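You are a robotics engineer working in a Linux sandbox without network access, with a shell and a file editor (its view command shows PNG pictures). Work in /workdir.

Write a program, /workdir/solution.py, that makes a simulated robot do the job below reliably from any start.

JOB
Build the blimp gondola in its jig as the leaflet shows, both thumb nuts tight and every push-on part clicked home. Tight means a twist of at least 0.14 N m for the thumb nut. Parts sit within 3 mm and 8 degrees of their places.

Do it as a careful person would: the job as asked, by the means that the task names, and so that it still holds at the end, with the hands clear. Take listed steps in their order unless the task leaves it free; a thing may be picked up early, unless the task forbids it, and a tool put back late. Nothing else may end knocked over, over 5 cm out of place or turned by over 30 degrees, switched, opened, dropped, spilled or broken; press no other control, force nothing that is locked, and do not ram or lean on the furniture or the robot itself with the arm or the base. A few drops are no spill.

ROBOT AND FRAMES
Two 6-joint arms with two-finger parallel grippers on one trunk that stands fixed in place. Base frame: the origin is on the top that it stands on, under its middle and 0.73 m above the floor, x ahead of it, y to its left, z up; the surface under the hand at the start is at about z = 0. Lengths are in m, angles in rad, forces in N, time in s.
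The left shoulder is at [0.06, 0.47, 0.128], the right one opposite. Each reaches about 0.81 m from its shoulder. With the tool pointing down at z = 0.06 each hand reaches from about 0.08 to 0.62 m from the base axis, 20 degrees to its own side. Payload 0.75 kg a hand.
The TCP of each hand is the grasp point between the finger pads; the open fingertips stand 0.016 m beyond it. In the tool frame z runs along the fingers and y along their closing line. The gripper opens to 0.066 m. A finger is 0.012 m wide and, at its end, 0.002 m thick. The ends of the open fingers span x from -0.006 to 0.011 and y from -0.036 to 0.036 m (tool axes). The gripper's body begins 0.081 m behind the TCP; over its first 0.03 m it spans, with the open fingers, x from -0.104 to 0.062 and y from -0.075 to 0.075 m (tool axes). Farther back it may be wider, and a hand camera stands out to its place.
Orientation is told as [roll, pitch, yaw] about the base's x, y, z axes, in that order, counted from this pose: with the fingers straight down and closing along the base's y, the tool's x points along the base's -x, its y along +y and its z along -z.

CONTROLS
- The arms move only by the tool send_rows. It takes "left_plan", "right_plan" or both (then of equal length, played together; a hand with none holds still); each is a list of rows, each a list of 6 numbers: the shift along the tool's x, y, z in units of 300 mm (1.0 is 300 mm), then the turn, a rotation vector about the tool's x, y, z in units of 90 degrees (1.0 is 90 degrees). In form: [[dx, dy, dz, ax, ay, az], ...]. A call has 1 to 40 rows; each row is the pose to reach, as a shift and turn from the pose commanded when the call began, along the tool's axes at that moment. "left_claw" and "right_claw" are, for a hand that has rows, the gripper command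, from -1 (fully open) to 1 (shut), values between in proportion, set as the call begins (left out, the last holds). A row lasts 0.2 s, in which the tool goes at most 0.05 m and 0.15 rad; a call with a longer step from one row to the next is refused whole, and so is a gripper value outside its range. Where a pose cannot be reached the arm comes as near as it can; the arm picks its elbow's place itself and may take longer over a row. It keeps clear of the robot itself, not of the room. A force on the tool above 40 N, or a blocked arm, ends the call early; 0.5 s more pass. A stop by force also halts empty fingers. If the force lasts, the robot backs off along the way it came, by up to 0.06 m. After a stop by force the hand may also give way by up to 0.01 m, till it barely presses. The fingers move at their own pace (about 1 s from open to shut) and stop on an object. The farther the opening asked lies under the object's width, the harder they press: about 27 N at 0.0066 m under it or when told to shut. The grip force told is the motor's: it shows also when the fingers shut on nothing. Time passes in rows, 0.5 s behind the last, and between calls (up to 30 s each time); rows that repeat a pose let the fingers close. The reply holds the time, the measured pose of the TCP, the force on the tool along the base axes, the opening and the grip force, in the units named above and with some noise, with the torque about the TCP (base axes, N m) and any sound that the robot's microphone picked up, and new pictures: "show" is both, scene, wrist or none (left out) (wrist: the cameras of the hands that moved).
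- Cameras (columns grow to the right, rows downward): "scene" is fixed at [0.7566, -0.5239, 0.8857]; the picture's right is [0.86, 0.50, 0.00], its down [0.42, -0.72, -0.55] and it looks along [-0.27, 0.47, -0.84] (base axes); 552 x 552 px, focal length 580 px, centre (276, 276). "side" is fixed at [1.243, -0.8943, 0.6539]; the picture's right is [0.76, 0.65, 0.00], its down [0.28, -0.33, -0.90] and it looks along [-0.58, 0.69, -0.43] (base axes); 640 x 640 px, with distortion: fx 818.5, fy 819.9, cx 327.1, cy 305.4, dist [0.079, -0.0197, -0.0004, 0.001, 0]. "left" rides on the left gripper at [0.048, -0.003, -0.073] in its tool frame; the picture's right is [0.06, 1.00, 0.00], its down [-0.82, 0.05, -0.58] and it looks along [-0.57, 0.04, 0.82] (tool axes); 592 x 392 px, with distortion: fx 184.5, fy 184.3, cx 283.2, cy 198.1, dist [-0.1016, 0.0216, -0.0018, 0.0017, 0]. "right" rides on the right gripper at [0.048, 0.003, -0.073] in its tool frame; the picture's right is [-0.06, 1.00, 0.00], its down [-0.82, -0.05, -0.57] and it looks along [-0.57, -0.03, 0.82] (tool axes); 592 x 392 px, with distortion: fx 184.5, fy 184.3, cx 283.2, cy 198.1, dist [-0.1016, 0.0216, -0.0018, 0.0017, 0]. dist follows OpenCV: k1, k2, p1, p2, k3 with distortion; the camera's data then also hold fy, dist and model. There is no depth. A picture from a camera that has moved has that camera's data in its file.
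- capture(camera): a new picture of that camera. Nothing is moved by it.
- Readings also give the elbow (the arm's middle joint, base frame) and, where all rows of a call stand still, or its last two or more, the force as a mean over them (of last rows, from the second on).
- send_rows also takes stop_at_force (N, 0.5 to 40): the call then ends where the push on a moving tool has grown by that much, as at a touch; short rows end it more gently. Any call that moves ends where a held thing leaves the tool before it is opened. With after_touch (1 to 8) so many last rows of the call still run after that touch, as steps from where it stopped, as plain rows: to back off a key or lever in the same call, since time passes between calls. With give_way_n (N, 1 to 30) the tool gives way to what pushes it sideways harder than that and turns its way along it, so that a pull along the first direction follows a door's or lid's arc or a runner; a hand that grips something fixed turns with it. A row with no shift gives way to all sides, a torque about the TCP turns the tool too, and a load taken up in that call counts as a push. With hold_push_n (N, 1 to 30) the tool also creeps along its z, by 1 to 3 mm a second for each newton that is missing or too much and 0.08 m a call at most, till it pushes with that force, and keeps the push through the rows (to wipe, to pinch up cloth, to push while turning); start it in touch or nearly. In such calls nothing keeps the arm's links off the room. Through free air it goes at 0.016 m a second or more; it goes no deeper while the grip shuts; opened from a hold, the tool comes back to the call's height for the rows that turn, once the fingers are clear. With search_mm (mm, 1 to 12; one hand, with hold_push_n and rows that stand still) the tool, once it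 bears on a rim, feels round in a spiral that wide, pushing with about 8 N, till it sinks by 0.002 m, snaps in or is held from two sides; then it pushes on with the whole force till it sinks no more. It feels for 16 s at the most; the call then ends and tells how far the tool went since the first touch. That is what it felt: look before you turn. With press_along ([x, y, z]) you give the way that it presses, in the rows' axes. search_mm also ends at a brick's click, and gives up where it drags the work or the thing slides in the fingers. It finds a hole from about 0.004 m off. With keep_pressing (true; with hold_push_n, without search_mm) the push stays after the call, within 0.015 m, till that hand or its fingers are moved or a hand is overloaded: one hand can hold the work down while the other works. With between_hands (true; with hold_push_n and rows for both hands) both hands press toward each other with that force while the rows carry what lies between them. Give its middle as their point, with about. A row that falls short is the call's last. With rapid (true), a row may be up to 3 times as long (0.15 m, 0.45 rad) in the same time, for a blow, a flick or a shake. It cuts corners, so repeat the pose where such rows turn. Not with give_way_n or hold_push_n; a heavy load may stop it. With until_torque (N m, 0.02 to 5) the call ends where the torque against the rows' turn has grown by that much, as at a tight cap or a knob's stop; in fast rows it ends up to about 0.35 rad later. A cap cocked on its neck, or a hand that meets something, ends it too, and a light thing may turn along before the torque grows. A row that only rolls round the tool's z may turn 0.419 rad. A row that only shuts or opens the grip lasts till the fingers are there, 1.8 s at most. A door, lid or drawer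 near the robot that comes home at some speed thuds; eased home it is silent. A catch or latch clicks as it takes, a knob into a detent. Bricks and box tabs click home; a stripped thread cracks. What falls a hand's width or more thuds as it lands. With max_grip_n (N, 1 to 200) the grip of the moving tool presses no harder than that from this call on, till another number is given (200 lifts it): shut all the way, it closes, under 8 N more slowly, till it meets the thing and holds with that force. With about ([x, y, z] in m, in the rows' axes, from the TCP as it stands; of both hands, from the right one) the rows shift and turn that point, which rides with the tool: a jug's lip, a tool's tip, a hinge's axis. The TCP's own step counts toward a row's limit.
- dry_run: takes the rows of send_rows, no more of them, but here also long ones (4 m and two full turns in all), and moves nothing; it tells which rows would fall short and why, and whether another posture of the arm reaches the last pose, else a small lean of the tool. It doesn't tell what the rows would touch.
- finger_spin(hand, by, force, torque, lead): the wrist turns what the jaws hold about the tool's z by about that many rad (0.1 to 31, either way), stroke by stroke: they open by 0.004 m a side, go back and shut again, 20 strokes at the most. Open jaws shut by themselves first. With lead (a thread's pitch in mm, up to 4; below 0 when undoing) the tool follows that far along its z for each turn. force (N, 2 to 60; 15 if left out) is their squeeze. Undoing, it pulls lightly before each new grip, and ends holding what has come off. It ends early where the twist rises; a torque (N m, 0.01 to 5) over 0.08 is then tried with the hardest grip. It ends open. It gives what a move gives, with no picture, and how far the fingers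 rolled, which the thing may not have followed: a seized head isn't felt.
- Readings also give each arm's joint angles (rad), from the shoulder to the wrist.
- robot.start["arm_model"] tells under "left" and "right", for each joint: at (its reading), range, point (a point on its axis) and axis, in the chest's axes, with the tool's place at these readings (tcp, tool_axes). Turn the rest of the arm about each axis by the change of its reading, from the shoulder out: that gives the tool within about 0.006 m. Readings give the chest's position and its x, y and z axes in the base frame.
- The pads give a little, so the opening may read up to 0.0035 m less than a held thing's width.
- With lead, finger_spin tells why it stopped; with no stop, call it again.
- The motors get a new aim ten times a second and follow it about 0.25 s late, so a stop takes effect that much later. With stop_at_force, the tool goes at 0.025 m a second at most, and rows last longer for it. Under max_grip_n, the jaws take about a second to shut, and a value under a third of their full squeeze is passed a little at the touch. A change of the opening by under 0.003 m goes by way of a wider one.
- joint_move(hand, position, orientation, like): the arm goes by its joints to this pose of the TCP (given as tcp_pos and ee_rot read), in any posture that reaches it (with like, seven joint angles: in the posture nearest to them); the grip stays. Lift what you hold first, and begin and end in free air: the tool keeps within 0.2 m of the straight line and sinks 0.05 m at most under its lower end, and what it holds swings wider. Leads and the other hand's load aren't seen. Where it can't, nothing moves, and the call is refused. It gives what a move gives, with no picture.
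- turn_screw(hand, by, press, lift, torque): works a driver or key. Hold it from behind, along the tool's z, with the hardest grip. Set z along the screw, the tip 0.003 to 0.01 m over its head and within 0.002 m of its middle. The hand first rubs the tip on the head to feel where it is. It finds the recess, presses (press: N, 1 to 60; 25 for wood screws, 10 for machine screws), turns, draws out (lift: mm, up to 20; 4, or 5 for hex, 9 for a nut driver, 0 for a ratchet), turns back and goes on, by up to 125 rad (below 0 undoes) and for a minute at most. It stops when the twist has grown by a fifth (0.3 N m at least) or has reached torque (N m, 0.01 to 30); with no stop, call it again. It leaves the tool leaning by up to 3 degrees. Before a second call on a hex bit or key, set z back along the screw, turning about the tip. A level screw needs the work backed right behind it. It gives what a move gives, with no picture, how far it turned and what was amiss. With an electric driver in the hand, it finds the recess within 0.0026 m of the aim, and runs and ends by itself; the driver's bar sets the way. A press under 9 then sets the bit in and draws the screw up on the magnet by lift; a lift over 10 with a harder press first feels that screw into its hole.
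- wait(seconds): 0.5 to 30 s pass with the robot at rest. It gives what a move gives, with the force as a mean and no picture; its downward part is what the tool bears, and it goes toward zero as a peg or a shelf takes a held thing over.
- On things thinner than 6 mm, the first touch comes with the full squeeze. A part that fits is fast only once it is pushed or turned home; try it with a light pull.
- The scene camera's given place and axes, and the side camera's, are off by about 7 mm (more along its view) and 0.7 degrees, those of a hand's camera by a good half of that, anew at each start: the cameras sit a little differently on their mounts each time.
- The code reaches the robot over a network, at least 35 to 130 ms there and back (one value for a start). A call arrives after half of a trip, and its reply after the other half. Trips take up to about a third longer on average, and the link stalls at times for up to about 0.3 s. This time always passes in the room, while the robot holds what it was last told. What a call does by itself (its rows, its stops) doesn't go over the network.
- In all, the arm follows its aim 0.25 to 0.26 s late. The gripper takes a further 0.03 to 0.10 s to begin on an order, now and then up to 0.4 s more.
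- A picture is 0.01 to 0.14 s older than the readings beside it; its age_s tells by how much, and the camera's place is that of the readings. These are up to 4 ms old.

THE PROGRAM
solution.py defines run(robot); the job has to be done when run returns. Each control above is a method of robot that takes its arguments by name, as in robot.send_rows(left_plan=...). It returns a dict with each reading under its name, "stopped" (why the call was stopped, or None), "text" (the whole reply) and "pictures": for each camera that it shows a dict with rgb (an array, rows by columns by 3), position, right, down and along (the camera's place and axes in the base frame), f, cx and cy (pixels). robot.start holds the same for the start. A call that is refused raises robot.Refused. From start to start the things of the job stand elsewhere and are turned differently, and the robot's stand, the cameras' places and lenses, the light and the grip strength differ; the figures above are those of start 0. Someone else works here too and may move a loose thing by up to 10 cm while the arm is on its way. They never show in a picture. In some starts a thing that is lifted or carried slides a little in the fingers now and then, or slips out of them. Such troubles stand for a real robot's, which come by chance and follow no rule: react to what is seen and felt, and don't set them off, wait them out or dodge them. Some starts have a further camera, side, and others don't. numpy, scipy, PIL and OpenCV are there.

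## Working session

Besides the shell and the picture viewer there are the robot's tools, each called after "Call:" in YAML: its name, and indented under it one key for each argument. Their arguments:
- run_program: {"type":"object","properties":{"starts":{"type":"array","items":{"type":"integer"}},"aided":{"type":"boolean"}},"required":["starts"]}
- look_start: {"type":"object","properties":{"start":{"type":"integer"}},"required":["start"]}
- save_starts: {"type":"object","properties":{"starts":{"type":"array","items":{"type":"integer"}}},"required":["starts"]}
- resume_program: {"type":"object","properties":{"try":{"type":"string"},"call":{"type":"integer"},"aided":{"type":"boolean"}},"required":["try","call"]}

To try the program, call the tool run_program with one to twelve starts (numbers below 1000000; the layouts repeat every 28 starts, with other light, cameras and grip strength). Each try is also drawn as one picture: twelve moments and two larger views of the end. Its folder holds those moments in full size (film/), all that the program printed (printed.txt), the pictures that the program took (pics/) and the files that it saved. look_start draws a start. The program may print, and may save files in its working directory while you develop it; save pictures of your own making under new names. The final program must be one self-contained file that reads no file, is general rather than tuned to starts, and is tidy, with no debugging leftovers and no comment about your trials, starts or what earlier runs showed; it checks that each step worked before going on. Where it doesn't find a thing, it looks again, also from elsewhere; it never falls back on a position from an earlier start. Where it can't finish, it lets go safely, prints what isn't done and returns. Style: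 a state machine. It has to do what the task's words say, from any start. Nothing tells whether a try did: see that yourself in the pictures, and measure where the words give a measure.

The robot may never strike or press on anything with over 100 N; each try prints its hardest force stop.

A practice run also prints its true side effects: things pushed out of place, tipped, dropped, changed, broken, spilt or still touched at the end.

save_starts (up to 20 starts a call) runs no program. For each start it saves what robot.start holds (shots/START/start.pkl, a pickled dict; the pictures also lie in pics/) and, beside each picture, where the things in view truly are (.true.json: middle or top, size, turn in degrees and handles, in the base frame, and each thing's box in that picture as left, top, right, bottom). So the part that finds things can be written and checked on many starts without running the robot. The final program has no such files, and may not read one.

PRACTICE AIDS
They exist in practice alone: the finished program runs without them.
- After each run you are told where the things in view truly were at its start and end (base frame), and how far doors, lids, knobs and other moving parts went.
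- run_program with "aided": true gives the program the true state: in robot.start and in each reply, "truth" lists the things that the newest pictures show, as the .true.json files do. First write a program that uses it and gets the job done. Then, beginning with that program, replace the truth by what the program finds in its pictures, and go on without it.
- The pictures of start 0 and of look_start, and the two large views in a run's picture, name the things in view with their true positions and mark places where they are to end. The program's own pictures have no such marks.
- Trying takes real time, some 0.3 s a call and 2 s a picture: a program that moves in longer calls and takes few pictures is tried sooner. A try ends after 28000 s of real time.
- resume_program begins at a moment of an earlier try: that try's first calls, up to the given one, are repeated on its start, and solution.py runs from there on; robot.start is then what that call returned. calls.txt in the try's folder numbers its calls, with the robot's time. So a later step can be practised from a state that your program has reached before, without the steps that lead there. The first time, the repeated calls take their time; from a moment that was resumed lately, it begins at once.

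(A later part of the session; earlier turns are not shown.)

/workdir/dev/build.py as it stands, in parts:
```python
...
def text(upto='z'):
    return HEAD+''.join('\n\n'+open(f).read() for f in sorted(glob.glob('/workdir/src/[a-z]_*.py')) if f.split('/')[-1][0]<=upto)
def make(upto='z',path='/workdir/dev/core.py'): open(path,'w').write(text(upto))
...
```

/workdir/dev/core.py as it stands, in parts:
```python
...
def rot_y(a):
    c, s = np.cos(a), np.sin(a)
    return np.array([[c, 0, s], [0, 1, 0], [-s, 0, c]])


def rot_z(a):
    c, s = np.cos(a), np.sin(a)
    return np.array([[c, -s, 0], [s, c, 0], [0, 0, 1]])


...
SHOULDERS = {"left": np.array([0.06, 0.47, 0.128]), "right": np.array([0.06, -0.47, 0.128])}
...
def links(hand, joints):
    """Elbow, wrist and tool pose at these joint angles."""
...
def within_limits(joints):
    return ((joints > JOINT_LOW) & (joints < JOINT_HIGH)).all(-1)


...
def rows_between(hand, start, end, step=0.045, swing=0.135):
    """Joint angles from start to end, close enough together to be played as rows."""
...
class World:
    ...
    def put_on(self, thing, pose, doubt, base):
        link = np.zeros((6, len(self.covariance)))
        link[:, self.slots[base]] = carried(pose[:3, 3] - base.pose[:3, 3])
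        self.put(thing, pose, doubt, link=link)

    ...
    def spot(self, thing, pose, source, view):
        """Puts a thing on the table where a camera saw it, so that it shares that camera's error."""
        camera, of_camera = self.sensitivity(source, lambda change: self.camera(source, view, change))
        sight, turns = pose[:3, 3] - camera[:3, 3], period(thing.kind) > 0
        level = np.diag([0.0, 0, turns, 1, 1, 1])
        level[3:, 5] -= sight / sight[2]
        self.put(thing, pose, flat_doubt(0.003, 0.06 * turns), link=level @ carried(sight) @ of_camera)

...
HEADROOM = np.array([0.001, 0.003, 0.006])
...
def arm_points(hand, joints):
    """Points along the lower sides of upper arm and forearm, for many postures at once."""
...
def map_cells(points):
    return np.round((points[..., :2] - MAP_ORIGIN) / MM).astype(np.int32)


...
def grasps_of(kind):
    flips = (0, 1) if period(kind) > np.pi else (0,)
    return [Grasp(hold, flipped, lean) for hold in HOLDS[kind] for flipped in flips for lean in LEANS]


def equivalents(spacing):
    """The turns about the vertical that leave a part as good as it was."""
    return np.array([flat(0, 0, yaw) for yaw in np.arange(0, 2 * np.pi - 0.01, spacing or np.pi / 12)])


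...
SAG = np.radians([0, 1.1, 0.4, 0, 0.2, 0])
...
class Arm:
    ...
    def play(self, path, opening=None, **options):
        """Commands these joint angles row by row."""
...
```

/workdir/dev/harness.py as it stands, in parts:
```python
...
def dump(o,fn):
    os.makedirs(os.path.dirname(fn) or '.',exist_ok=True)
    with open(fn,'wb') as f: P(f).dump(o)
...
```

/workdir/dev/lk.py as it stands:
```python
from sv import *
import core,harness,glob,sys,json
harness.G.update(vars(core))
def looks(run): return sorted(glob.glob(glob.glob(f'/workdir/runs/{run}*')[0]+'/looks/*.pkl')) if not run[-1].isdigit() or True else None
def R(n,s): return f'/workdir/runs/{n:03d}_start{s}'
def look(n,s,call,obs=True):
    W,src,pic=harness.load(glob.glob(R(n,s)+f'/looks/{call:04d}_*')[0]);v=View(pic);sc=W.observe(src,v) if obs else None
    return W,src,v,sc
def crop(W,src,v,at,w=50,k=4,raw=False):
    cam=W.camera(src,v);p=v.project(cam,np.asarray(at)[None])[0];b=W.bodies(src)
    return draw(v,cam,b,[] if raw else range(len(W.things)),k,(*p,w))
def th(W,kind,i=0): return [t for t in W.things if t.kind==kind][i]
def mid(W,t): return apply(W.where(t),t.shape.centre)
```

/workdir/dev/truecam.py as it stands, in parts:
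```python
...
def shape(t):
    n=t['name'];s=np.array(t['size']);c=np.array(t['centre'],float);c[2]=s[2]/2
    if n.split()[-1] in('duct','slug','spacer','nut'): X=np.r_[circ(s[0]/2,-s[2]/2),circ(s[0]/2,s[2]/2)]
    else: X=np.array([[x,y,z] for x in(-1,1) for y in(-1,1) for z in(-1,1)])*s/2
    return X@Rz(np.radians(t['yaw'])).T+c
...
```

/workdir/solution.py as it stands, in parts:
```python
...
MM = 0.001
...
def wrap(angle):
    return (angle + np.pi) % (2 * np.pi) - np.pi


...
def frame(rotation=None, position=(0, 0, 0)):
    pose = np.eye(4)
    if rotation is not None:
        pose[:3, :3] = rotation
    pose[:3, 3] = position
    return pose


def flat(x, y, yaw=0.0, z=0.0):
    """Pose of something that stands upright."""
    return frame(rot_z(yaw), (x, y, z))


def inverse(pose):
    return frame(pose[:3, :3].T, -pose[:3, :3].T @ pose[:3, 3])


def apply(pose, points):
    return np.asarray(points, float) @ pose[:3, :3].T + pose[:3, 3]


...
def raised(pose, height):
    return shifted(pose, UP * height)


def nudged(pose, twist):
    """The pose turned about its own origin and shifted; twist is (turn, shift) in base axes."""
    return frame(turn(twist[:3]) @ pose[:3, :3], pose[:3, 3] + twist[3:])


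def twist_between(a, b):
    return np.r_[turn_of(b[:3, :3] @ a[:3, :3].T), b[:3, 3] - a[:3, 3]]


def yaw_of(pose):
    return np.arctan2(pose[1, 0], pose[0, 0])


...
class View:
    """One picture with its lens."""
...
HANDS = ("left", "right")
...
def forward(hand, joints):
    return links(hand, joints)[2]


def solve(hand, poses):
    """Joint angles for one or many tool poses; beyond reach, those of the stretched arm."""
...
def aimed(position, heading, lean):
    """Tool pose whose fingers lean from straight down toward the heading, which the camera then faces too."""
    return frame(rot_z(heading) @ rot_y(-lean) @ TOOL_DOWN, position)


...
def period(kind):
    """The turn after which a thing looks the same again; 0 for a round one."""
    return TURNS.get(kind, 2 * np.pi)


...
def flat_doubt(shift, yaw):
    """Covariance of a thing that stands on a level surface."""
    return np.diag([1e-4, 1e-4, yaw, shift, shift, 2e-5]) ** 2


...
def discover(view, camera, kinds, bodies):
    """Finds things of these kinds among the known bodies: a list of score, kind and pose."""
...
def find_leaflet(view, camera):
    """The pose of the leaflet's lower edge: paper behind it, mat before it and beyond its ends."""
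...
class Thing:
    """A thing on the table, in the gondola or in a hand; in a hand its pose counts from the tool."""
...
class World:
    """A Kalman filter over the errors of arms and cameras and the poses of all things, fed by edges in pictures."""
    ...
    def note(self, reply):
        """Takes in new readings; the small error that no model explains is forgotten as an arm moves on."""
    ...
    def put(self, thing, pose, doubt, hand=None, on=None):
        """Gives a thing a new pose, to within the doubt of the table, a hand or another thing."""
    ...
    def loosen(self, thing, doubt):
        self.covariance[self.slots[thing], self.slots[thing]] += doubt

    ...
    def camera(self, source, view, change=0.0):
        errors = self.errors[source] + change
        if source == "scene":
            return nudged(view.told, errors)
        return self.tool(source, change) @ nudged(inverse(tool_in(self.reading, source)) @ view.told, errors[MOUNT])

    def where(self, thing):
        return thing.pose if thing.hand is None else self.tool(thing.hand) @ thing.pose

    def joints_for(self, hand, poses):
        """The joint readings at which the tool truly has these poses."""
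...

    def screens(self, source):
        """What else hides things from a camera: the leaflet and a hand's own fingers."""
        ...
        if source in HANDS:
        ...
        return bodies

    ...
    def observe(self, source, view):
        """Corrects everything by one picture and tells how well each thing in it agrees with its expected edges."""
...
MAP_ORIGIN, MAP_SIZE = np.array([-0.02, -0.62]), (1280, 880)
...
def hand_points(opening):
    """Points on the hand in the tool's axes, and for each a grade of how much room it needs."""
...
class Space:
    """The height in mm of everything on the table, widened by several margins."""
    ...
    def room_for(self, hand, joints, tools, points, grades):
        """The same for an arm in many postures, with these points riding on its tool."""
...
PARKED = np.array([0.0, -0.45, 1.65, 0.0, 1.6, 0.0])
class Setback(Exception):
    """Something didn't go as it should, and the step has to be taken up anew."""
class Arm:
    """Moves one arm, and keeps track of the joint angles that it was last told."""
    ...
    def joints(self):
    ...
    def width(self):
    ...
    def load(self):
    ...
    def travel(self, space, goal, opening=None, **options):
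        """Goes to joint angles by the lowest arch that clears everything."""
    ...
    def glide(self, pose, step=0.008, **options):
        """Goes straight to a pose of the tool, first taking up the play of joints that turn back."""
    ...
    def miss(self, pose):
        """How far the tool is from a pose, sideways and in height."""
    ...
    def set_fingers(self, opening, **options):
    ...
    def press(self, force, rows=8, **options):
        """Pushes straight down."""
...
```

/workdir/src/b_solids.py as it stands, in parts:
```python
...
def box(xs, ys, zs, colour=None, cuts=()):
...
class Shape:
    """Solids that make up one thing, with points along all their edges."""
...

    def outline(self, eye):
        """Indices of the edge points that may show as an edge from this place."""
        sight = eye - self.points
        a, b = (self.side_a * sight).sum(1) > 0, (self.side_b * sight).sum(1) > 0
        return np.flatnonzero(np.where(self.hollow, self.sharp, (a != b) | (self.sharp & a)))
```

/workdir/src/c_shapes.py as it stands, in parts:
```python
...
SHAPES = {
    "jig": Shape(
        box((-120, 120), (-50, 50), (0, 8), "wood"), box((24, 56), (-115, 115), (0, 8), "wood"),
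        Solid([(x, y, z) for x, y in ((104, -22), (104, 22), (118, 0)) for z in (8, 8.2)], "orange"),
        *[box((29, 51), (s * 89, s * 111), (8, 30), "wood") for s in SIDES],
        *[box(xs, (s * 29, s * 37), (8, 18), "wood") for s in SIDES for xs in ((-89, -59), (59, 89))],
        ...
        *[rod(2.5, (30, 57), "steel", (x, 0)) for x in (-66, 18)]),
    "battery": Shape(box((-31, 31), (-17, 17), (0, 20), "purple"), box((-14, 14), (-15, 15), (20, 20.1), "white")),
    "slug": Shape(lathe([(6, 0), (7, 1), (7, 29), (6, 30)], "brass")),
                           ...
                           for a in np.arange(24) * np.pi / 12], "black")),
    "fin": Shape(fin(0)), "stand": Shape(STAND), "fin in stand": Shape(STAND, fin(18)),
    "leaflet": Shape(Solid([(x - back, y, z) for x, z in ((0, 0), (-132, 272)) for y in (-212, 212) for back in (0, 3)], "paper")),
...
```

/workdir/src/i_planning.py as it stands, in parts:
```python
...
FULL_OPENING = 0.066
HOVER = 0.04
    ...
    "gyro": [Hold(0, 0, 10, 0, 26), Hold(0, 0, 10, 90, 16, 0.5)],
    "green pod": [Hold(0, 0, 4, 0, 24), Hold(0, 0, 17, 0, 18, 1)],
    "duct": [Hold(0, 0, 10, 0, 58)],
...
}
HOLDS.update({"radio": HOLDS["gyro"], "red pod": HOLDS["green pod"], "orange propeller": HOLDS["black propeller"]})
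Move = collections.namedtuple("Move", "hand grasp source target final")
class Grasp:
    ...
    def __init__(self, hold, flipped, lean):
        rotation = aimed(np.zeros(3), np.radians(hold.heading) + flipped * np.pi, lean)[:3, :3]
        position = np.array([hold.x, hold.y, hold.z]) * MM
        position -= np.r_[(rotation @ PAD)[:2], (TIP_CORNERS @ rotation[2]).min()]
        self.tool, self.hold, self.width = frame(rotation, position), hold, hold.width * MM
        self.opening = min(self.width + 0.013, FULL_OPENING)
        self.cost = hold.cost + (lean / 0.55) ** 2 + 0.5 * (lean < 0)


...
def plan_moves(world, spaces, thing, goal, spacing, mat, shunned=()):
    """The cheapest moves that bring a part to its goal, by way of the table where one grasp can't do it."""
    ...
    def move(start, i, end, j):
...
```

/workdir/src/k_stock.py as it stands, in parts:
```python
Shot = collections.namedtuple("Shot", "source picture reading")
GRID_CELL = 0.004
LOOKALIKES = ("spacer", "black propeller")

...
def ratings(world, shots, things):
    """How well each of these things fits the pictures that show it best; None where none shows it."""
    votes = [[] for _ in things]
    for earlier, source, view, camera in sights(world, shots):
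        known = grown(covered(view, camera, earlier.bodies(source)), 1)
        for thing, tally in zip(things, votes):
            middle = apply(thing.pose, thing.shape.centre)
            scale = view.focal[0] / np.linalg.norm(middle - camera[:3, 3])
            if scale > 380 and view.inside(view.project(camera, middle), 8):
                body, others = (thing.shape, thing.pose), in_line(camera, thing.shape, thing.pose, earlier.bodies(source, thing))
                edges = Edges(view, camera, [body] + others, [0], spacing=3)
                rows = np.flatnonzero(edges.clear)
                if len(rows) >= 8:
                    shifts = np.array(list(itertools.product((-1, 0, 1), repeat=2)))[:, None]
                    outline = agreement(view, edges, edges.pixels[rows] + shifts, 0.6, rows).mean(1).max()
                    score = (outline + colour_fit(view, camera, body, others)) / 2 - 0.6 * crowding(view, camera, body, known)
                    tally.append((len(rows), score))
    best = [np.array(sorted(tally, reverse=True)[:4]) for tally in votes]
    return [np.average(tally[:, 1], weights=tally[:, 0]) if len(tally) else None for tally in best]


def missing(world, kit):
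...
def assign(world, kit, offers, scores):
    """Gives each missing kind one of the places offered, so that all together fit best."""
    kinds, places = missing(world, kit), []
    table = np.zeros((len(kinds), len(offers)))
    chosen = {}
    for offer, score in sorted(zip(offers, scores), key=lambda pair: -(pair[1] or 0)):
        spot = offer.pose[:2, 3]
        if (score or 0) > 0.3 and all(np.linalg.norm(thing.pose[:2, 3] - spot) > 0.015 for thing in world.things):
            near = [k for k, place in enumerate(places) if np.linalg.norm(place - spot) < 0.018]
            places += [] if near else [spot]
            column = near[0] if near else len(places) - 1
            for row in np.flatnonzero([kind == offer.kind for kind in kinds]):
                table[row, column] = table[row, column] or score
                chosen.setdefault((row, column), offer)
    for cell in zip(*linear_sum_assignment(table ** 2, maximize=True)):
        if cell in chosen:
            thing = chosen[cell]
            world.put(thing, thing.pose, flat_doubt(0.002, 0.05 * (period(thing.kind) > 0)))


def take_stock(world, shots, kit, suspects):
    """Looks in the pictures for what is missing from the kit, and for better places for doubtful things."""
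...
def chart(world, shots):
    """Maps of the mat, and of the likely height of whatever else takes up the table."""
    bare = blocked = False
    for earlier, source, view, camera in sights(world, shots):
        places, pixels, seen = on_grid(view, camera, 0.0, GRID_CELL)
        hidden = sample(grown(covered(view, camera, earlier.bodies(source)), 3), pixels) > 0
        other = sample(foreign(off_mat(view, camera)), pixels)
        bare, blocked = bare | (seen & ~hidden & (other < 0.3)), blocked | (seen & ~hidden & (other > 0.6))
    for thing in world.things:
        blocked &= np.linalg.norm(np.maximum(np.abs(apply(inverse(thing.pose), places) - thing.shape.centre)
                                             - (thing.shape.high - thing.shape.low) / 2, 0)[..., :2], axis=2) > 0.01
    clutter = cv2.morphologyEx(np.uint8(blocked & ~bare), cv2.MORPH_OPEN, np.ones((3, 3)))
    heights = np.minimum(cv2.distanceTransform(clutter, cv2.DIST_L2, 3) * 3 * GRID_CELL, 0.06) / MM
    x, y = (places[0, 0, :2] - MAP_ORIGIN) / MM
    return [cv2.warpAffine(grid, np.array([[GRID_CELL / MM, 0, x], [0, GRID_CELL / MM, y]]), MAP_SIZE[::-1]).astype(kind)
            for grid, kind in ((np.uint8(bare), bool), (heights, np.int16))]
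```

View /workdir/shots/5/pics/000_scene.png

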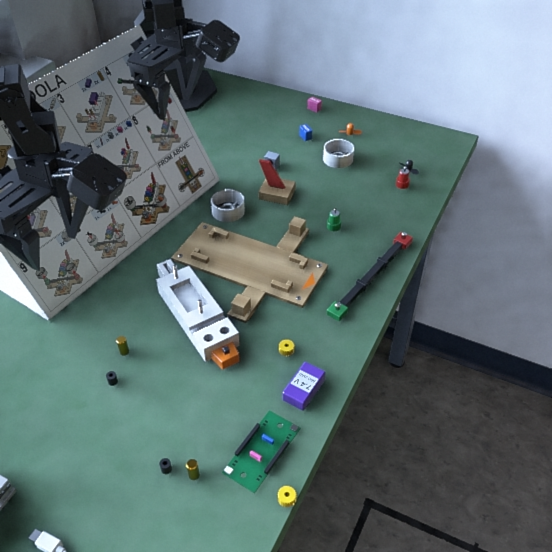

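```bash
cd /workdir; python3 - <<'E'
p='/workdir/src/b_solids.py';s=open(p).read()
s=s.replace('''    def outline(self, eye):''','''    def gap(self, points):
        """How far points lie beside the thing, seen from above."""
        return np.min([np.linalg.norm(np.maximum(np.maximum(solid.corners.min(0) - points, points - solid.corners.max(0)), 0)[..., :2], axis=-1)
                       for solid in self.solids], 0)

    def outline(self, eye):''');open(p,'w').write(s)
p='/workdir/src/k_stock.py';s=open(p).read()
s=s.replace('''np.linalg.norm(np.maximum(np.abs(apply(inverse(thing.pose), places) - thing.shape.centre)
                                             - (thing.shape.high - thing.shape.low) / 2, 0)[..., :2], axis=2) > 0.01''','thing.shape.gap(apply(inverse(thing.pose), places)) > 0.01')
s=s.replace("all(np.linalg.norm(thing.pose[:2, 3] - spot) > 0.015 for thing in world.things)","all(thing.shape.gap((inverse(thing.pose) @ offer.pose)[:3, 3]) > 0.003 for thing in world.things)")
open(p,'w').write(s)
p='/workdir/src/c_shapes.py';s=open(p).read()
s=s.replace('''Shape(box((-31, 31), (-17, 17), (0, 20), "purple"), box((-14, 14), (-15, 15), (20, 20.1), "white"))''','''Shape(box((-30.4, 30.4), (-16.4, 16.4), (0, 20), "purple"), box((-13.5, 13.5), (-14, 14), (20, 20.1), "white"))''');open(p,'w').write(s)
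E
cat > src/m_job.py <<'E'
LOOKOUTS = [(0.44, 0.22, 0.18, -0.9, 0.0), (0.50, 0.16, 0.14, -0.1, 0.3), (0.44, 0.12, 0.15, -1.7, 0.0),
            (0.38, 0.34, 0.15, -1.3, -0.25), (0.36, 0.40, 0.16, 0.0, -0.15), (0.54, 0.38, 0.14, 0.6, 0.15)]
KIT = ["jig", "hull", "battery", "slug", "slug", "spacer", "spacer", "boom", "board", "nut", "nut", "fin in stand", "camera",
       "gyro", "radio", "green pod", "red pod", "duct", "duct", "black propeller", "orange propeller"]

Step = collections.namedtuple("Step", "name kind base place depth finish")
STEPS = [
    Step("hull", "hull", "jig", (0, 0, 8), 10, "lay"),
    Step("battery", "battery", "hull", (-24, 0, 20), 10, "lay"),
    Step("port slug", "slug", "hull", (66, 13, 12), 18, "lay"),
    Step("starboard slug", "slug", "hull", (66, -13, 12), 18, "lay"),
    Step("rear spacer", "spacer", "hull", (-66, 0, 30), 27, "lay"),
    Step("front spacer", "spacer", "hull", (18, 0, 30), 27, "lay"),
    Step("boom", "boom", "hull", (40, 0, 22), 8, "lay"),
    Step("board", "board", "hull", (-24, 0, 46), 11, "lay"),
    Step("rear nut", "nut", "hull", (-66, 0, 48), 9, "screw"),
    Step("front nut", "nut", "hull", (18, 0, 48), 9, "screw"),
    Step("fin", "fin", "hull", (-99, 0, 24), 12, "push"),
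    Step("camera", "camera", "hull", (94, 0, 18), 8, "push"),
    Step("gyro", "gyro", "board", (-14, 0, 2), 8, "push"),
    Step("radio", "radio", "board", (14, 0, 2), 8, "push"),
    Step("green pod", "green pod", "boom", (0, -100, 12), 10, "push"),
    Step("red pod", "red pod", "boom", (0, 100, 12), 10, "push"),
    Step("starboard duct", "duct", "green pod", (0, 0, 14), 17, "push"),
    Step("port duct", "duct", "red pod", (0, 0, 14), 17, "push"),
    Step("black propeller", "black propeller", "green pod", (0, 0, 31.5), 9.5, "push"),
    Step("orange propeller", "orange propeller", "red pod", (0, 0, 31.5), 9.5, "push"),
]
IN_HAND = np.diag([0.012, 0.025, 0.012, 0.001, 0.0003, 0.001]) ** 2


def trace(*words):
    pass


class Job:
    """The state machine: each state is a method that returns the next one."""

    def __init__(self, robot):
        self.robot, self.world = robot, World(robot.start)
        self.arms = {hand: Arm(robot, self.world, hand) for hand in HANDS}
        self.mat, self.clutter = np.zeros(MAP_SIZE, bool), np.zeros(MAP_SIZE, np.int16)
        self.fitted, self.steps, self.shunned = {}, list(STEPS), []
        self.thing = self.move = self.arm = None

    def space(self, without=None):
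        bodies = [(thing.shape, thing.pose) for thing in self.world.things if thing.hand is None and thing is not without]
        return Space(bodies, self.world.leaflet, self.clutter)

    def see(self, source, reply):
        return self.world.observe(source, View(reply["pictures"][source]))

    def park(self, arm):
        if np.abs(arm.joints() - PARKED).max() > 0.1:
            arm.travel(self.space(), PARKED)

    def goal(self):
        step = self.steps[0]
        return self.fitted[step.base].pose @ frame(None, np.array(step.place) * MM)

    def target(self):
        """Where the held part is to go, turned as the plan has it."""
        if not self.move.final:
            return self.move.target
        goal = self.goal()
        spacing, yaw = period(self.thing.kind) if self.thing.shape.radius < 1 else 0, yaw_of(inverse(goal) @ self.move.target)
        return goal @ flat(0, 0, np.round(yaw / spacing) * spacing if spacing else yaw)

    def survey(self):
        world = self.world
        view = View(self.robot.start["pictures"]["scene"])
        world.leaflet = find_leaflet(view, view.told)[1]
        for arm in self.arms.values():
            self.park(arm)
        reply = self.robot.capture(camera="scene")
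        shots, view = [Shot("scene", reply["pictures"]["scene"], world.reading)], View(reply["pictures"]["scene"])
        for _, kind, pose in discover(view, view.told, KIT, world.screens("scene")):
            world.spot(Thing(kind), pose, "scene", view)
        self.see("scene", reply)
        space = self.space()
        for hand, side in zip(HANDS, (1, -1)):
            arm = self.arms[hand]
            for x, y, z, heading, lean in LOOKOUTS:
                goal = solve(hand, aimed((x, side * y, z), side * heading, lean))
                if space.room_for(hand, goal[None], forward(hand, goal)[None], *hand_points(FULL_OPENING))[0] == 3:
                    reply = arm.travel(space, goal, show="wrist")
                    self.see(hand, reply)
                    shots.append(Shot(hand, reply["pictures"][hand], reply))
            self.park(arm)
        world.leaflet = find_leaflet(view, world.camera("scene", view))[1]
        take_stock(world, shots, KIT, list(world.things))
        self.mat, self.clutter = chart(world, shots)
        trace("missing", missing(world, KIT))
        for thing in list(world.things):
            if thing.kind == "fin in stand":
                thing.kind, thing.shape = "stand", SHAPES["stand"]
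                world.put_on(Thing("fin"), raised(thing.pose, 0.018), flat_doubt(0.001, 0.02), thing)
            if thing.kind == "jig":
                self.fitted["jig"] = thing
        return self.choose

    def choose(self):
        """Plans how to bring the part for the next step."""
        if not self.steps:
            return self.finish
        plans = []
        for thing in self.world.things:
            if thing.kind == self.steps[0].kind and not thing.fitted:
                space = self.space(thing)
                plans.append((*plan_moves(self.world, (space, space), thing, self.goal(), period(thing.kind), self.mat, self.shunned), thing))
        cost, moves, self.thing = min(plans, key=lambda plan: plan[0])
        trace("=== plan", self.steps[0].name, round(cost, 1), [(m.hand, m.grasp.hold[:4], round(np.degrees(m.grasp.lean)), m.target[:2, 3] * 1e3) for m in moves])
        self.move, self.arm = moves[0], self.arms[moves[0].hand]
        self.thing.pose = self.move.source
        return self.approach

    def approach(self):
        arm, grasp = self.arm, self.move.grasp
        for other in self.arms.values():
            if other is not arm:
                self.park(other)
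        self.world.loosen(self.thing, flat_doubt(0.001, 0.02 * (period(self.thing.kind) > 0)))
        hover = self.world.joints_for(arm.hand, raised(self.thing.pose @ grasp.tool, HOVER))
        self.see(arm.hand, arm.travel(self.space(), hover, grasp.opening, show="wrist"))
        return self.grip

    def grip(self):
        arm, thing, grasp = self.arm, self.thing, self.move.grasp
        self.see(arm.hand, arm.glide(raised(thing.pose @ grasp.tool, thing.shape.high[2] - grasp.hold.z * MM + 0.003
                                            if thing.shape.high[2] < 0.035 else 0.02), show="wrist"))
        tool = thing.pose @ grasp.tool
        arm.glide(raised(tool, 0.003))
        for _ in range(3):
            arm.glide(tool)
            trace("grip miss", np.array(arm.miss(tool)) * 1e3)
            if max(arm.miss(tool)) < 0.0013:
                break
        slip = twist_between(np.eye(4), inverse(tool) @ arm.tool()) * [0, 1, 0, 1, 0, 1]
        arm.set_fingers(0.0)
        if not -0.005 < arm.width() - grasp.width < 0.003:
            raise Setback(f"the fingers closed to {arm.width():.4f} m on the {thing.kind}")
        self.world.put(thing, inverse(grasp.tool @ nudged(np.eye(4), slip)), IN_HAND, arm.hand)
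        before = thing.pose
        self.see(arm.hand, arm.glide(raised(arm.tool(), HOVER), show="wrist"))
        trace("in hand change", twist_between(before, thing.pose) * [57, 57, 57, 1e3, 1e3, 1e3])
        return self.carry

    def over_target(self, height):
        return raised(self.target(), height) @ inverse(self.thing.pose)

    def offset(self):
        """Turn in degrees and shift in mm of the part from its target, in the target's axes."""
        return twist_between(np.eye(4), inverse(self.target()) @ self.world.where(self.thing)) * np.repeat([180 / np.pi, 1 / MM], 3)

    def carry(self):
        arm = self.arm
        depth = self.steps[0].depth * MM if self.move.final else 0.0
        hover = self.world.joints_for(arm.hand, self.over_target(depth + 0.022))
        reply = arm.travel(self.space(), hover, show="wrist")
        self.world.loosen(self.thing, IN_HAND / 4)
        self.see(arm.hand, reply)
        trace("hover", self.offset())
        return self.insert if self.move.final else self.set_down

    def set_down(self):
        arm = self.arm
        arm.glide(self.over_target(0.004))
        arm.glide(self.over_target(0.001))
        trace("above mat", self.offset())
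        arm.press(2)
        trace("on mat", self.offset())
        pose = self.world.where(self.thing)
        arm.set_fingers(self.move.grasp.opening)
        self.world.put(self.thing, flat(*pose[:2, 3], yaw_of(pose)), flat_doubt(0.002, 0.03 * (period(self.thing.kind) > 0)))
        self.see(arm.hand, arm.glide(raised(arm.tool(), HOVER + 0.005), show="wrist"))
        return self.choose

    def insert(self):
        arm, step = self.arm, self.steps[0]
        depth = step.depth * MM
        self.see(arm.hand, arm.glide(self.over_target(depth + 0.007), show="wrist"))
        trace("near", self.offset())
        for height in (0.004, 0.002, 0.001):
            arm.glide(self.over_target(depth + height))
            trace("nearer", self.offset())
            if height < 0.003 and np.hypot(*self.offset()[3:5]) < 0.8:
                break
        reply = arm.press(6 if step.finish != "push" else 15, search_mm=4, show="wrist")
        trace("pressed", self.offset())
        self.world.loosen(self.thing, IN_HAND)
        self.see(arm.hand, reply)
        trace("seen", self.offset())
        return self.release

    def release(self):
        arm, step, thing = self.arm, self.steps[0], self.thing
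        pose, target = self.world.where(thing), self.target()
        arm.set_fingers(self.move.grasp.opening)
        self.world.put_on(thing, target, np.diag([0.02, 0.02, 0.02 * (period(thing.kind) > 0), 0.001, 0.001, 0.003]) ** 2, self.fitted[step.base])
        self.see(arm.hand, arm.glide(raised(arm.tool(), HOVER + 0.005), show="wrist"))
        trace("released", self.offset())
        thing.fitted, self.fitted[step.name] = True, thing
        self.steps.pop(0)
        return self.choose

    def finish(self):
        for arm in self.arms.values():
            self.park(arm)


def run(robot):
    job = Job(robot)
    state = job.survey
    while state is not None:
        state = state()
E
sed -i 's/self.tool, self.hold, self.width = frame(rotation, position), hold, hold.width \* MM/self.tool, self.hold, self.lean, self.width = frame(rotation, position), hold, lean, hold.width * MM/' src/i_planning.py
cat > dev/tail.py <<'E'
trace=note
def main(robot):
    if RESUME:
        job,name=harness.load('/workdir/runs/%s/ck/%04d.pkl'%RESUME,robot);harness.N[0]=RESUME[1];state=getattr(job,name);job.world.note(robot.start)
        job.steps=[s for s in STEPS if s.name not in job.fitted]
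    else: job=Job(robot);state=job.survey
    if 'SETUP' in globals(): state=SETUP(job) or state
    while state is not None:
        harness.dump((job,state.__name__),'ck/%04d.pkl'%harness.N[0]) if not __import__('os').path.exists('ck/%04d.pkl'%harness.N[0]) else None
        if state.__name__=='choose' and job.steps and job.steps[0].name==UNTIL: break
        note('>',state.__name__);state=state()
E
cat > dev/mk.py <<'E'
# mk.py UNTIL [RESUME try call] [extra.py]
import sys,build
build.make();a=sys.argv[1:]
ex=open(a.pop()).read() if a and a[-1].endswith('.py') else ''
open('/workdir/solution.py','w').write(build.text()+"\n\nimport sys;sys.path.insert(0,'/workdir/dev')\nimport harness\nfrom harness import note\n"+f"UNTIL={(a or [None])[0]!r};RESUME={(a[1],int(a[2])) if len(a)>1 else None}\n"+open('/workdir/dev/tail.py').read()+ex+"\nrun=harness.wrap(globals(),main)\n")
E
cd dev; python3 mk.py "rear spacer"; cd ..; git add -A >/dev/null; git commit -qm wip
```

```text
bash: git: command not found
bash: git: command not found
```

Call:
run_program:
  starts: [0,5]

```text
start 0: the program ran to its end; ended at 70 s after 19 calls; force stops 0; side effects: none; picture: runs/011_start0/film.png
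truly, at the start (base frame, m): gondola hull middle [0.5, -0.131, 0.029], turned 79.0 degrees; flight battery middle [0.576, -0.243, 0.01], turned 118.0 degrees; propeller duct middle [0.662, 0.48, 0.014], turned 102.0 degrees; ballast slug middle [0.58, -0.344, 0.015], turned 77.0 degrees; board spacer middle [0.493, -0.236, 0.008], turned 88.0 degrees; propeller duct middle [0.552, 0.341, 0.014], turned 147.0 degrees; ballast slug middle [0.596, -0.029, 0.015], turned -167.0 degrees; board spacer middle [0.4, -0.204, 0.008], turned -93.0 degrees; control board middle [0.343, -0.328, 0.005], turned -90.0 degrees; motor boom middle [0.699, 0.084, 0.011], turned 92.0 degrees; motor pod middle [0.614, 0.135, 0.021], turned 35.0 degrees; blimp propeller middle [0.671, 0.256, 0.011], turned -35.0 degrees; thumb nut middle [0.446, -0.047, 0.006], turned -37.0 degrees; motor pod middle [0.343, 0.137, 0.021], turned -122.0 degrees; blimp propeller middle [0.446, 0.176, 0.011], turned 20.0 degrees; thumb nut middle [0.433, -0.251, 0.006], turned -56.0 degrees
truly, at the end (base frame, m): gondola hull middle [0.5, -0.131, 0.029], turned 79.0 degrees; flight battery middle [0.576, -0.243, 0.01], turned 118.0 degrees; propeller duct middle [0.662, 0.48, 0.014], turned 102.0 degrees; ballast slug middle [0.58, -0.344, 0.015], turned 77.0 degrees; board spacer middle [0.493, -0.236, 0.008], turned 88.0 degrees; propeller duct middle [0.552, 0.341, 0.014], turned 147.0 degrees; ballast slug middle [0.596, -0.029, 0.015], turned -167.0 degrees; board spacer middle [0.4, -0.204, 0.008], turned -93.0 degrees; control board middle [0.343, -0.328, 0.005], turned -90.0 degrees; motor boom middle [0.699, 0.084, 0.011], turned 92.0 degrees; motor pod middle [0.614, 0.135, 0.021], turned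 35.0 degrees; blimp propeller middle [0.671, 0.256, 0.011], turned -35.0 degrees; thumb nut middle [0.446, -0.047, 0.006], turned -37.0 degrees; motor pod middle [0.343, 0.137, 0.021], turned -122.0 degrees; blimp propeller middle [0.446, 0.176, 0.011], turned 20.0 degrees; thumb nut middle [0.433, -0.251, 0.006], turned -56.0 degrees
Traceback (most recent call last):
  File "/workdir/dev/harness.py", line 54, in wrapped
    try: run(Rob(robot))
         ~~~^^^^^^^^^^^^
  File "solution.py", line 1584, in main
    note('>',state.__name__);state=state()
                                   ~~~~~^^
  File "solution.py", line 1465, in choose
    self.move, self.arm = moves[0], self.arms[moves[0].hand]
                          ~~~~~^^^
IndexError: list index out of range

calls 19 t 69.8 cpu 32 MB 425

start 5: the program ran to its end; ended at 67 s after 19 calls; force stops 0; side effects: none; picture: runs/011_start5/film.png
truly, at the start (base frame, m): gondola hull middle [0.465, -0.075, 0.029], turned 58.0 degrees; flight battery middle [0.669, -0.125, 0.01], turned 175.0 degrees; propeller duct middle [0.503, 0.396, 0.014], turned -22.0 degrees; ballast slug middle [0.6, -0.302, 0.015], turned -39.0 degrees; board spacer middle [0.564, -0.31, 0.008], turned -121.0 degrees; propeller duct middle [0.387, 0.163, 0.014], turned 83.0 degrees; ballast slug middle [0.408, -0.181, 0.015], turned 170.0 degrees; board spacer middle [0.424, -0.231, 0.008], turned -14.0 degrees; control board middle [0.66, -0.233, 0.005], turned 173.0 degrees; motor boom middle [0.676, 0.122, 0.011], turned 79.0 degrees; motor pod middle [0.642, 0.372, 0.021], turned -99.0 degrees; blimp propeller middle [0.49, 0.49, 0.011], turned 22.0 degrees; thumb nut middle [0.618, -0.074, 0.006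], turned -121.0 degrees; motor pod middle [0.574, 0.207, 0.021], turned 90.0 degrees; blimp propeller middle [0.637, 0.423, 0.011], turned 158.0 degrees; thumb nut middle [0.717, -0.278, 0.006], turned 73.0 degrees
truly, at the end (base frame, m): gondola hull middle [0.465, -0.075, 0.029], turned 58.0 degrees; flight battery middle [0.669, -0.125, 0.01], turned 175.0 degrees; propeller duct middle [0.503, 0.396, 0.014], turned -22.0 degrees; ballast slug middle [0.6, -0.302, 0.015], turned -39.0 degrees; board spacer middle [0.564, -0.31, 0.008], turned -121.0 degrees; propeller duct middle [0.387, 0.163, 0.014], turned 83.0 degrees; ballast slug middle [0.408, -0.181, 0.015], turned 170.0 degrees; board spacer middle [0.424, -0.231, 0.008], turned -14.0 degrees; control board middle [0.66, -0.233, 0.005], turned 173.0 degrees; motor boom middle [0.676, 0.122, 0.011], turned 79.0 degrees; motor pod middle [0.642, 0.372, 0.021], turned -99.0 degrees; blimp propeller middle [0.49, 0.49, 0.011], turned 22.0 degrees; thumb nut middle [0.618, -0.074, 0.006], turned -121.0 degrees; motor pod middle [0.574, 0.207, 0.021], turned 90.0 degrees; blimp propeller middle [0.637, 0.423, 0.011], turned 158.0 degrees; thumb nut middle [0.717, -0.278, 0.006], turned 73.0 degrees
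Traceback (most recent call last):
  File "/workdir/dev/harness.py", line 54, in wrapped
    try: run(Rob(robot))
         ~~~^^^^^^^^^^^^
  File "solution.py", line 1584, in main
    note('>',state.__name__);state=state()
                                   ~~~~~^^
  File "solution.py", line 1465, in choose
    self.move, self.arm = moves[0], self.arms[moves[0].hand]
                          ~~~~~^^^
IndexError: list index out of range

calls 19 t 67.2 cpu 42 MB 425
```

```bash
cd /workdir/dev; cat >> lk.py <<'E'
def ck(n,s,call=None):
    fs=sorted(glob.glob(R(n,s)+'/ck/*.pkl'));return harness.load(fs[-1] if call is None else R(n,s)+f'/ck/{call:04d}.pkl')[0]
def why(W,space,kind,pose,spacing,top=6):
    out=[]
    for h in HANDS:
        for g in grasps_of(kind):
            for e in equivalents(spacing):
                T=pose@e@g.tool;q=W.joints_for(h,T);q2=W.joints_for(h,raised(T,HOVER))
                if within_limits(q) and within_limits(q2):
                    P,G=hand_points(g.opening);X=apply(T,P);A=arm_points(h,q[None])[0];X=np.vstack([X,A]);G=np.r_[G,np.full(len(A),2)];c=np.clip(map_cells(X),0,np.array(MAP_SIZE[::-1])-1)
                    m=(X[:,2]-HEADROOM[G])/MM-space.layers[G,c[:,1],c[:,0]];i=m.argmin()
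                    out.append((m[i],h,g.hold[:4],round(np.degrees(g.lean)),round(np.degrees(yaw_of(e))),P[i]*1e3 if i<len(P) else 'arm',X[i]*1e3,q))
    print(len(out),'reachable',sum(o[0]>0 for o in out),'free')
    for o in sorted(out,key=lambda o:-o[0])[:top]: print(round(o[0],1),*o[1:])
E
cat > t.py <<'E'
from lk import *
for s in(0,5):
    J=ck(11,s);W=J.world;t=th(W,'hull');sp=J.space(t);why(W,sp,'hull',t.pose,2*np.pi,3);why(W,sp,'hull',J.goal(),2*np.pi,6)
E
python3 t.py; grep missing ../runs/011*/log.txt
```

```text
84 reachable 81 free
9.0 right (27, 0, 10, 0) 50 0 [ 8. 35. 16.] [ 533.47 -102.8    10.01] [ 0.87  0.67  1.52 -1.16  0.8   1.76]
9.0 right (27, 0, 10, 0) 43 0 [ 8. 35. 16.] [ 532.64 -102.64   10.01] [ 0.84  0.66  1.46 -0.95  0.8   1.55]
9.0 right (27, 0, 10, 0) -36 0 [ -3. -35.  16.] [ 532.15 -102.55   10.01] [ 0.81  0.66  1.4  -0.74  0.82 -1.78]
72 reachable 64 free
9.0 left (-33, 0, 10, 0) 8 0 [ 8. 35. 16.] [442.97  94.25  17.99] [-0.85  0.78  1.02  0.11  1.21 -0.87]
9.0 left (-33, 0, 10, 0) -8 0 [ -3. -35.  16.] [443.36  94.25  17.99] [-0.86  0.77  1.05  0.11  1.2   2.27]
9.0 left (-33, 0, 10, 0) 15 0 [ 8. 35. 16.] [443.59  94.25  17.99] [-0.89  0.72  1.15  0.23  1.08 -0.96]
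9.0 left (-33, 0, 10, 0) -15 0 [ -3. -35.  16.] [443.97  94.25  17.99] [-0.9   0.71  1.17  0.23  1.07  2.18]
9.0 left (-33, 0, 10, 0) 22 0 [ 8. 35. 16.] [444.27  94.25  17.99] [-0.93  0.67  1.26  0.37  0.96 -1.08]
9.0 left (-33, 0, 10, 0) -22 0 [ -3. -35.  16.] [444.64  94.25  17.99] [-0.93  0.66  1.28  0.37  0.96  2.05]
126 reachable 96 free
9.0 right (12, 0, 10, 0) 50 0 [ 8. 35. 16.] [499.27 -60.09  10.01] [ 1.02  0.88  1.1  -0.86  1.31  1.91]
9.0 right (12, 0, 10, 0) 43 0 [ 8. 35. 16.] [498.56 -59.64  10.01] [ 0.98  0.85  1.09 -0.73  1.27  1.82]
9.0 right (12, 0, 10, 0) -36 0 [ -3. -35.  16.] [498.14 -59.37  10.01] [ 0.95  0.83  1.08 -0.61  1.25 -1.4 ]
69 reachable 0 free
-9.9 left (-33, 0, 10, 0) -22 0 arm [200.38 232.46 276.13] [-0.91  0.69  1.23  0.35  1.04  2.06]
-10.1 left (-18, 0, 10, 0) -22 0 arm [210.61 229.6  268.94] [-0.89  0.72  1.17  0.34  1.06  2.1 ]
-11.0 left (-18, 0, 10, 0) 22 0 arm [198.26 247.33 275.01] [-0.88  0.73  1.14  0.34  1.07 -1.03]
-11.1 left (-33, 0, 10, 0) 22 0 arm [203.12 231.84 274.89] [-0.9   0.7   1.21  0.35  1.05 -1.07]
-11.4 left (-18, 0, 10, 0) 29 0 arm [198.32 232.27 274.56] [-0.92  0.69  1.26  0.49  0.96 -1.17]
-12.0 left (-33, 0, 10, 0) -15 0 arm [201.21 246.82 273.97] [-0.87  0.74  1.11  0.22  1.16  2.18]
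../runs/011_start0/log.txt:[19 70s] missing []
../runs/011_start5/log.txt:[19 67s] missing []
```

```bash
cd /workdir/dev; cat > t.py <<'E'
from lk import *
LAY=pickle.load(open('lay.pkl','rb'))
zs=np.linspace(0,.272,40);S=np.array([(-.485*z,y,z) for z in zs for y in np.linspace(-.212,.212,60)])
def dist(h,q,P):
    e,w,T=links(h,q);up=rot_z(q[0])@rot_y(q[1]);k=SHOULDERS[h]+up@[0,0,.3]
    d=[]
    for a,b in((SHOULDERS[h],k),(SHOULDERS[h],e),(e,w)):
        t=np.clip((P-a)@(b-a)/((b-a)@(b-a)),0,1);d.append(np.linalg.norm(P-a-t[:,None]*(b-a),axis=1).min())
    return min(d)
for s in range(28):
    L,lf,cam=LAY[s];J=[P for k,P in L if k=='jig'][0];P=apply(lf,S);o=[]
    for kind,pl in(('hull',(0,0,8)),('battery',(-24,0,28)),('nut',(-66,0,56)),('fin',(-99,0,32)),('green pod',(40,-100,42))):
        G=J@frame(None,np.array(pl)*MM);b={'left':0,'right':0}
        for h in HANDS:
            for g in grasps_of(kind):
                if kind=='nut' and g.lean!=0: continue
                for e in equivalents(period(kind)):
                    T=G@e@g.tool;q=solve(h,T)
                    if within_limits(q) and within_limits(solve(h,raised(T,.04))): b[h]=max(b[h],dist(h,q,P))
        o.append('%s %d/%d'%(kind[:4],b['left']*1e3,b['right']*1e3))
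    print(s,(lf[:2,3]*1e3).round(),round(np.degrees(yaw_of(lf))),*o)
E
python3 t.py; python3 - <<'E'
import cv2
a=cv2.imread('/workdir/runs/010_start5/film.png');print(a.shape)
import glob;print(sorted(glob.glob('/workdir/runs/010_start5/film/*'))[:20])
E
```

```text
0 [296.  -9.] 3 hull 115/3 batt 117/2 nut 117/0 fin 116/2 gree 145/149
1 [291.  10.] -9 hull 92/0 batt 94/0 nut 95/0 fin 92/0 gree 121/181
2 [291. 112.] 2 hull 23/32 batt 26/34 nut 26/0 fin 47/27 gree 44/257
3 [276.  57.] -5 hull 49/45 batt 57/47 nut 53/0 fin 70/46 gree 77/239
4 [291.  36.] -10 hull 47/53 batt 54/54 nut 42/0 fin 58/55 gree 67/235
5 [297.  18.] -8 hull 54/29 batt 57/31 nut 61/0 fin 59/31 gree 88/208
6 [275. 105.] 1 hull 33/45 batt 34/45 nut 36/0 fin 45/42 gree 55/263
7 [293. -13.] -2 hull 100/3 batt 101/3 nut 100/0 fin 101/3 gree 133/163
8 [285. 108.] 0 hull 22/42 batt 26/45 nut 25/0 fin 48/38 gree 44/262
9 [284.  65.] 7 hull 105/0 batt 108/0 nut 110/0 fin 112/0 gree 126/177
10 [283. 131.] 10 hull 59/0 batt 61/0 nut 63/0 fin 64/0 gree 75/222
11 [327. 123.] 1 hull 39/10 batt 45/8 nut 7/0 fin 55/17 gree 14/251
12 [286. -19.] -9 hull 86/22 batt 87/25 nut 85/0 fin 87/26 gree 123/180
13 [283.  52.] -8 hull 49/54 batt 56/57 nut 39/0 fin 65/54 gree 66/244
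14 [304.  34.] 5 hull 84/2 batt 86/2 nut 89/0 fin 87/2 gree 111/178
15 [283.  72.] 7 hull 77/4 batt 79/4 nut 82/0 fin 81/2 gree 99/211
16 [289.  69.] 6 hull 70/3 batt 72/6 nut 75/0 fin 78/1 gree 93/210
17 [321.  31.] 5 hull 78/2 batt 80/2 nut 83/0 fin 80/8 gree 107/165
18 [323. -17.] 4 hull 104/2 batt 106/2 nut 105/0 fin 105/8 gree 141/127
19 [320.  19.] 3 hull 110/0 batt 112/0 nut 111/0 fin 111/0 gree 138/135
20 [334. -22.] 4 hull 104/2 batt 106/2 nut 104/0 fin 105/17 gree 142/116
21 [256.  92.] 1 hull 54/58 batt 55/59 nut 57/0 fin 60/56 gree 76/258
22 [300.  21.] 6 hull 103/2 batt 105/2 nut 108/0 fin 105/2 gree 129/164
23 [299.   8.] 11 hull 162/0 batt 164/0 nut 164/0 fin 164/0 gree 184/111
24 [280.  26.] 1 hull 90/13 batt 92/14 nut 94/0 fin 92/14 gree 117/192
25 [300. -30.] -3 hull 103/2 batt 104/3 nut 102/0 fin 103/3 gree 141/147
26 [281.  41.] 0 hull 76/20 batt 79/21 nut 80/0 fin 83/19 gree 103/208
27 [299. -47.] 3 hull 139/3 batt 141/1 nut 138/0 fin 140/2 gree 177/111
(1000, 1280, 3)
['/workdir/runs/010_start5/film/00_0s.png', '/workdir/runs/010_start5/film/01_5s.png', '/workdir/runs/010_start5/film/02_9s.png', '/workdir/runs/010_start5/film/03_20s.png', '/workdir/runs/010_start5/film/04_28s.png', '/workdir/runs/010_start5/film/05_35s.png', '/workdir/runs/010_start5/film/06_35s.png', '/workdir/runs/010_start5/film/07_43s.png', '/workdir/runs/010_start5/film/08_50s.png', '/workdir/runs/010_start5/film/09_57s.png', '/workdir/runs/010_start5/film/10_65s.png', '/workdir/runs/010_start5/film/11_68s.png']
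```

View /workdir/runs/010_start5/film.png

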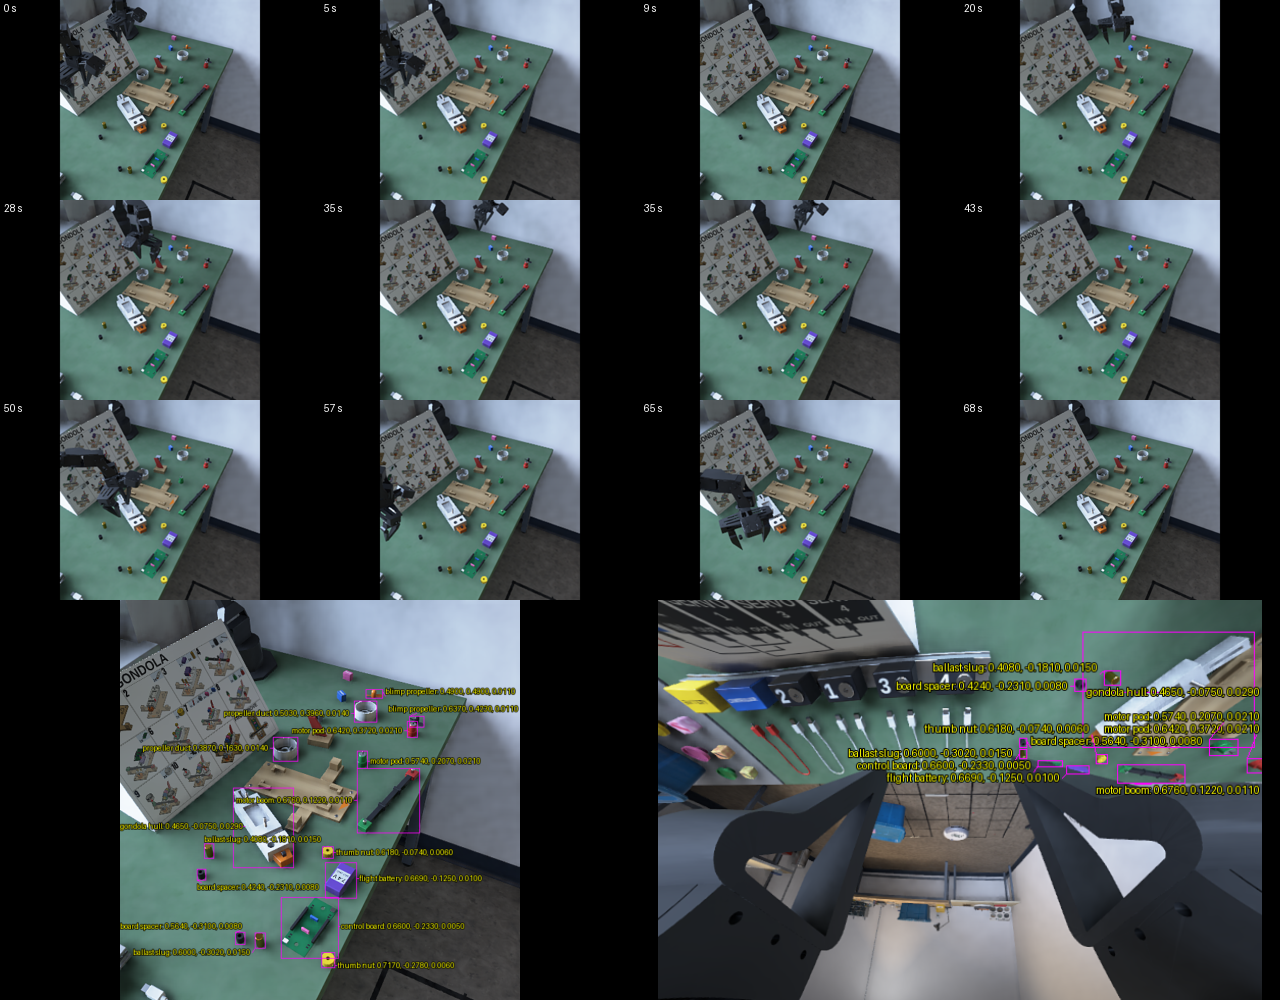

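```bash
cd /workdir/dev; cat > x.py <<'E'
def main(robot):
    job=Job(robot);W=job.world;v=View(robot.start['pictures']['scene']);W.leaflet=find_leaflet(v,v.told)[1];note(W.leaflet[:2,3],np.degrees(yaw_of(W.leaflet)))
    for a in job.arms.values(): job.park(a)
    zs=np.linspace(0,.272,40);P=apply(W.leaflet,np.array([(-.485*z,y,z) for z in zs for y in np.linspace(-.212,.212,60)]))
    def dist(h,q):
        e,w,T=links(h,q);up=rot_z(q[0])@rot_y(q[1]);k=SHOULDERS[h]+up@[0,0,.3];d=[]
        for a,b in((SHOULDERS[h],k),(SHOULDERS[h],e),(e,w)):
            t=np.clip((P-a)@(b-a)/((b-a)@(b-a)),0,1);d.append(np.linalg.norm(P-a-t[:,None]*(b-a),axis=1).min())
        return np.array(d)*1e3
    arm=job.arms['left'];q=solve('left',aimed((.42,.062,.12),-.85,0));q0=q.copy();q0[0]=-.55
    arm.travel(job.space(),q0)
    for s in np.arange(-.57,-.98,-.025):
        c=q-SAG;c[0]=s;arm.play(rows_between('left',arm.command,c,.005)+[c]*2);lag=np.degrees(arm.joints()-c);note('swing',round(s,2),dist('left',arm.joints()),'lag',lag)
        if lag[0]>1.2: break
    robot.capture(camera='scene')
    if 'side' in robot.start['pictures']: robot.capture(camera='side')
    c=arm.command.copy();c[0]=-.55;arm.play(rows_between('left',arm.command,c,.02))
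E
python3 mk.py x.py; ls ../shots/{11,2,8}/pics | grep -c side
```

```text
9
```

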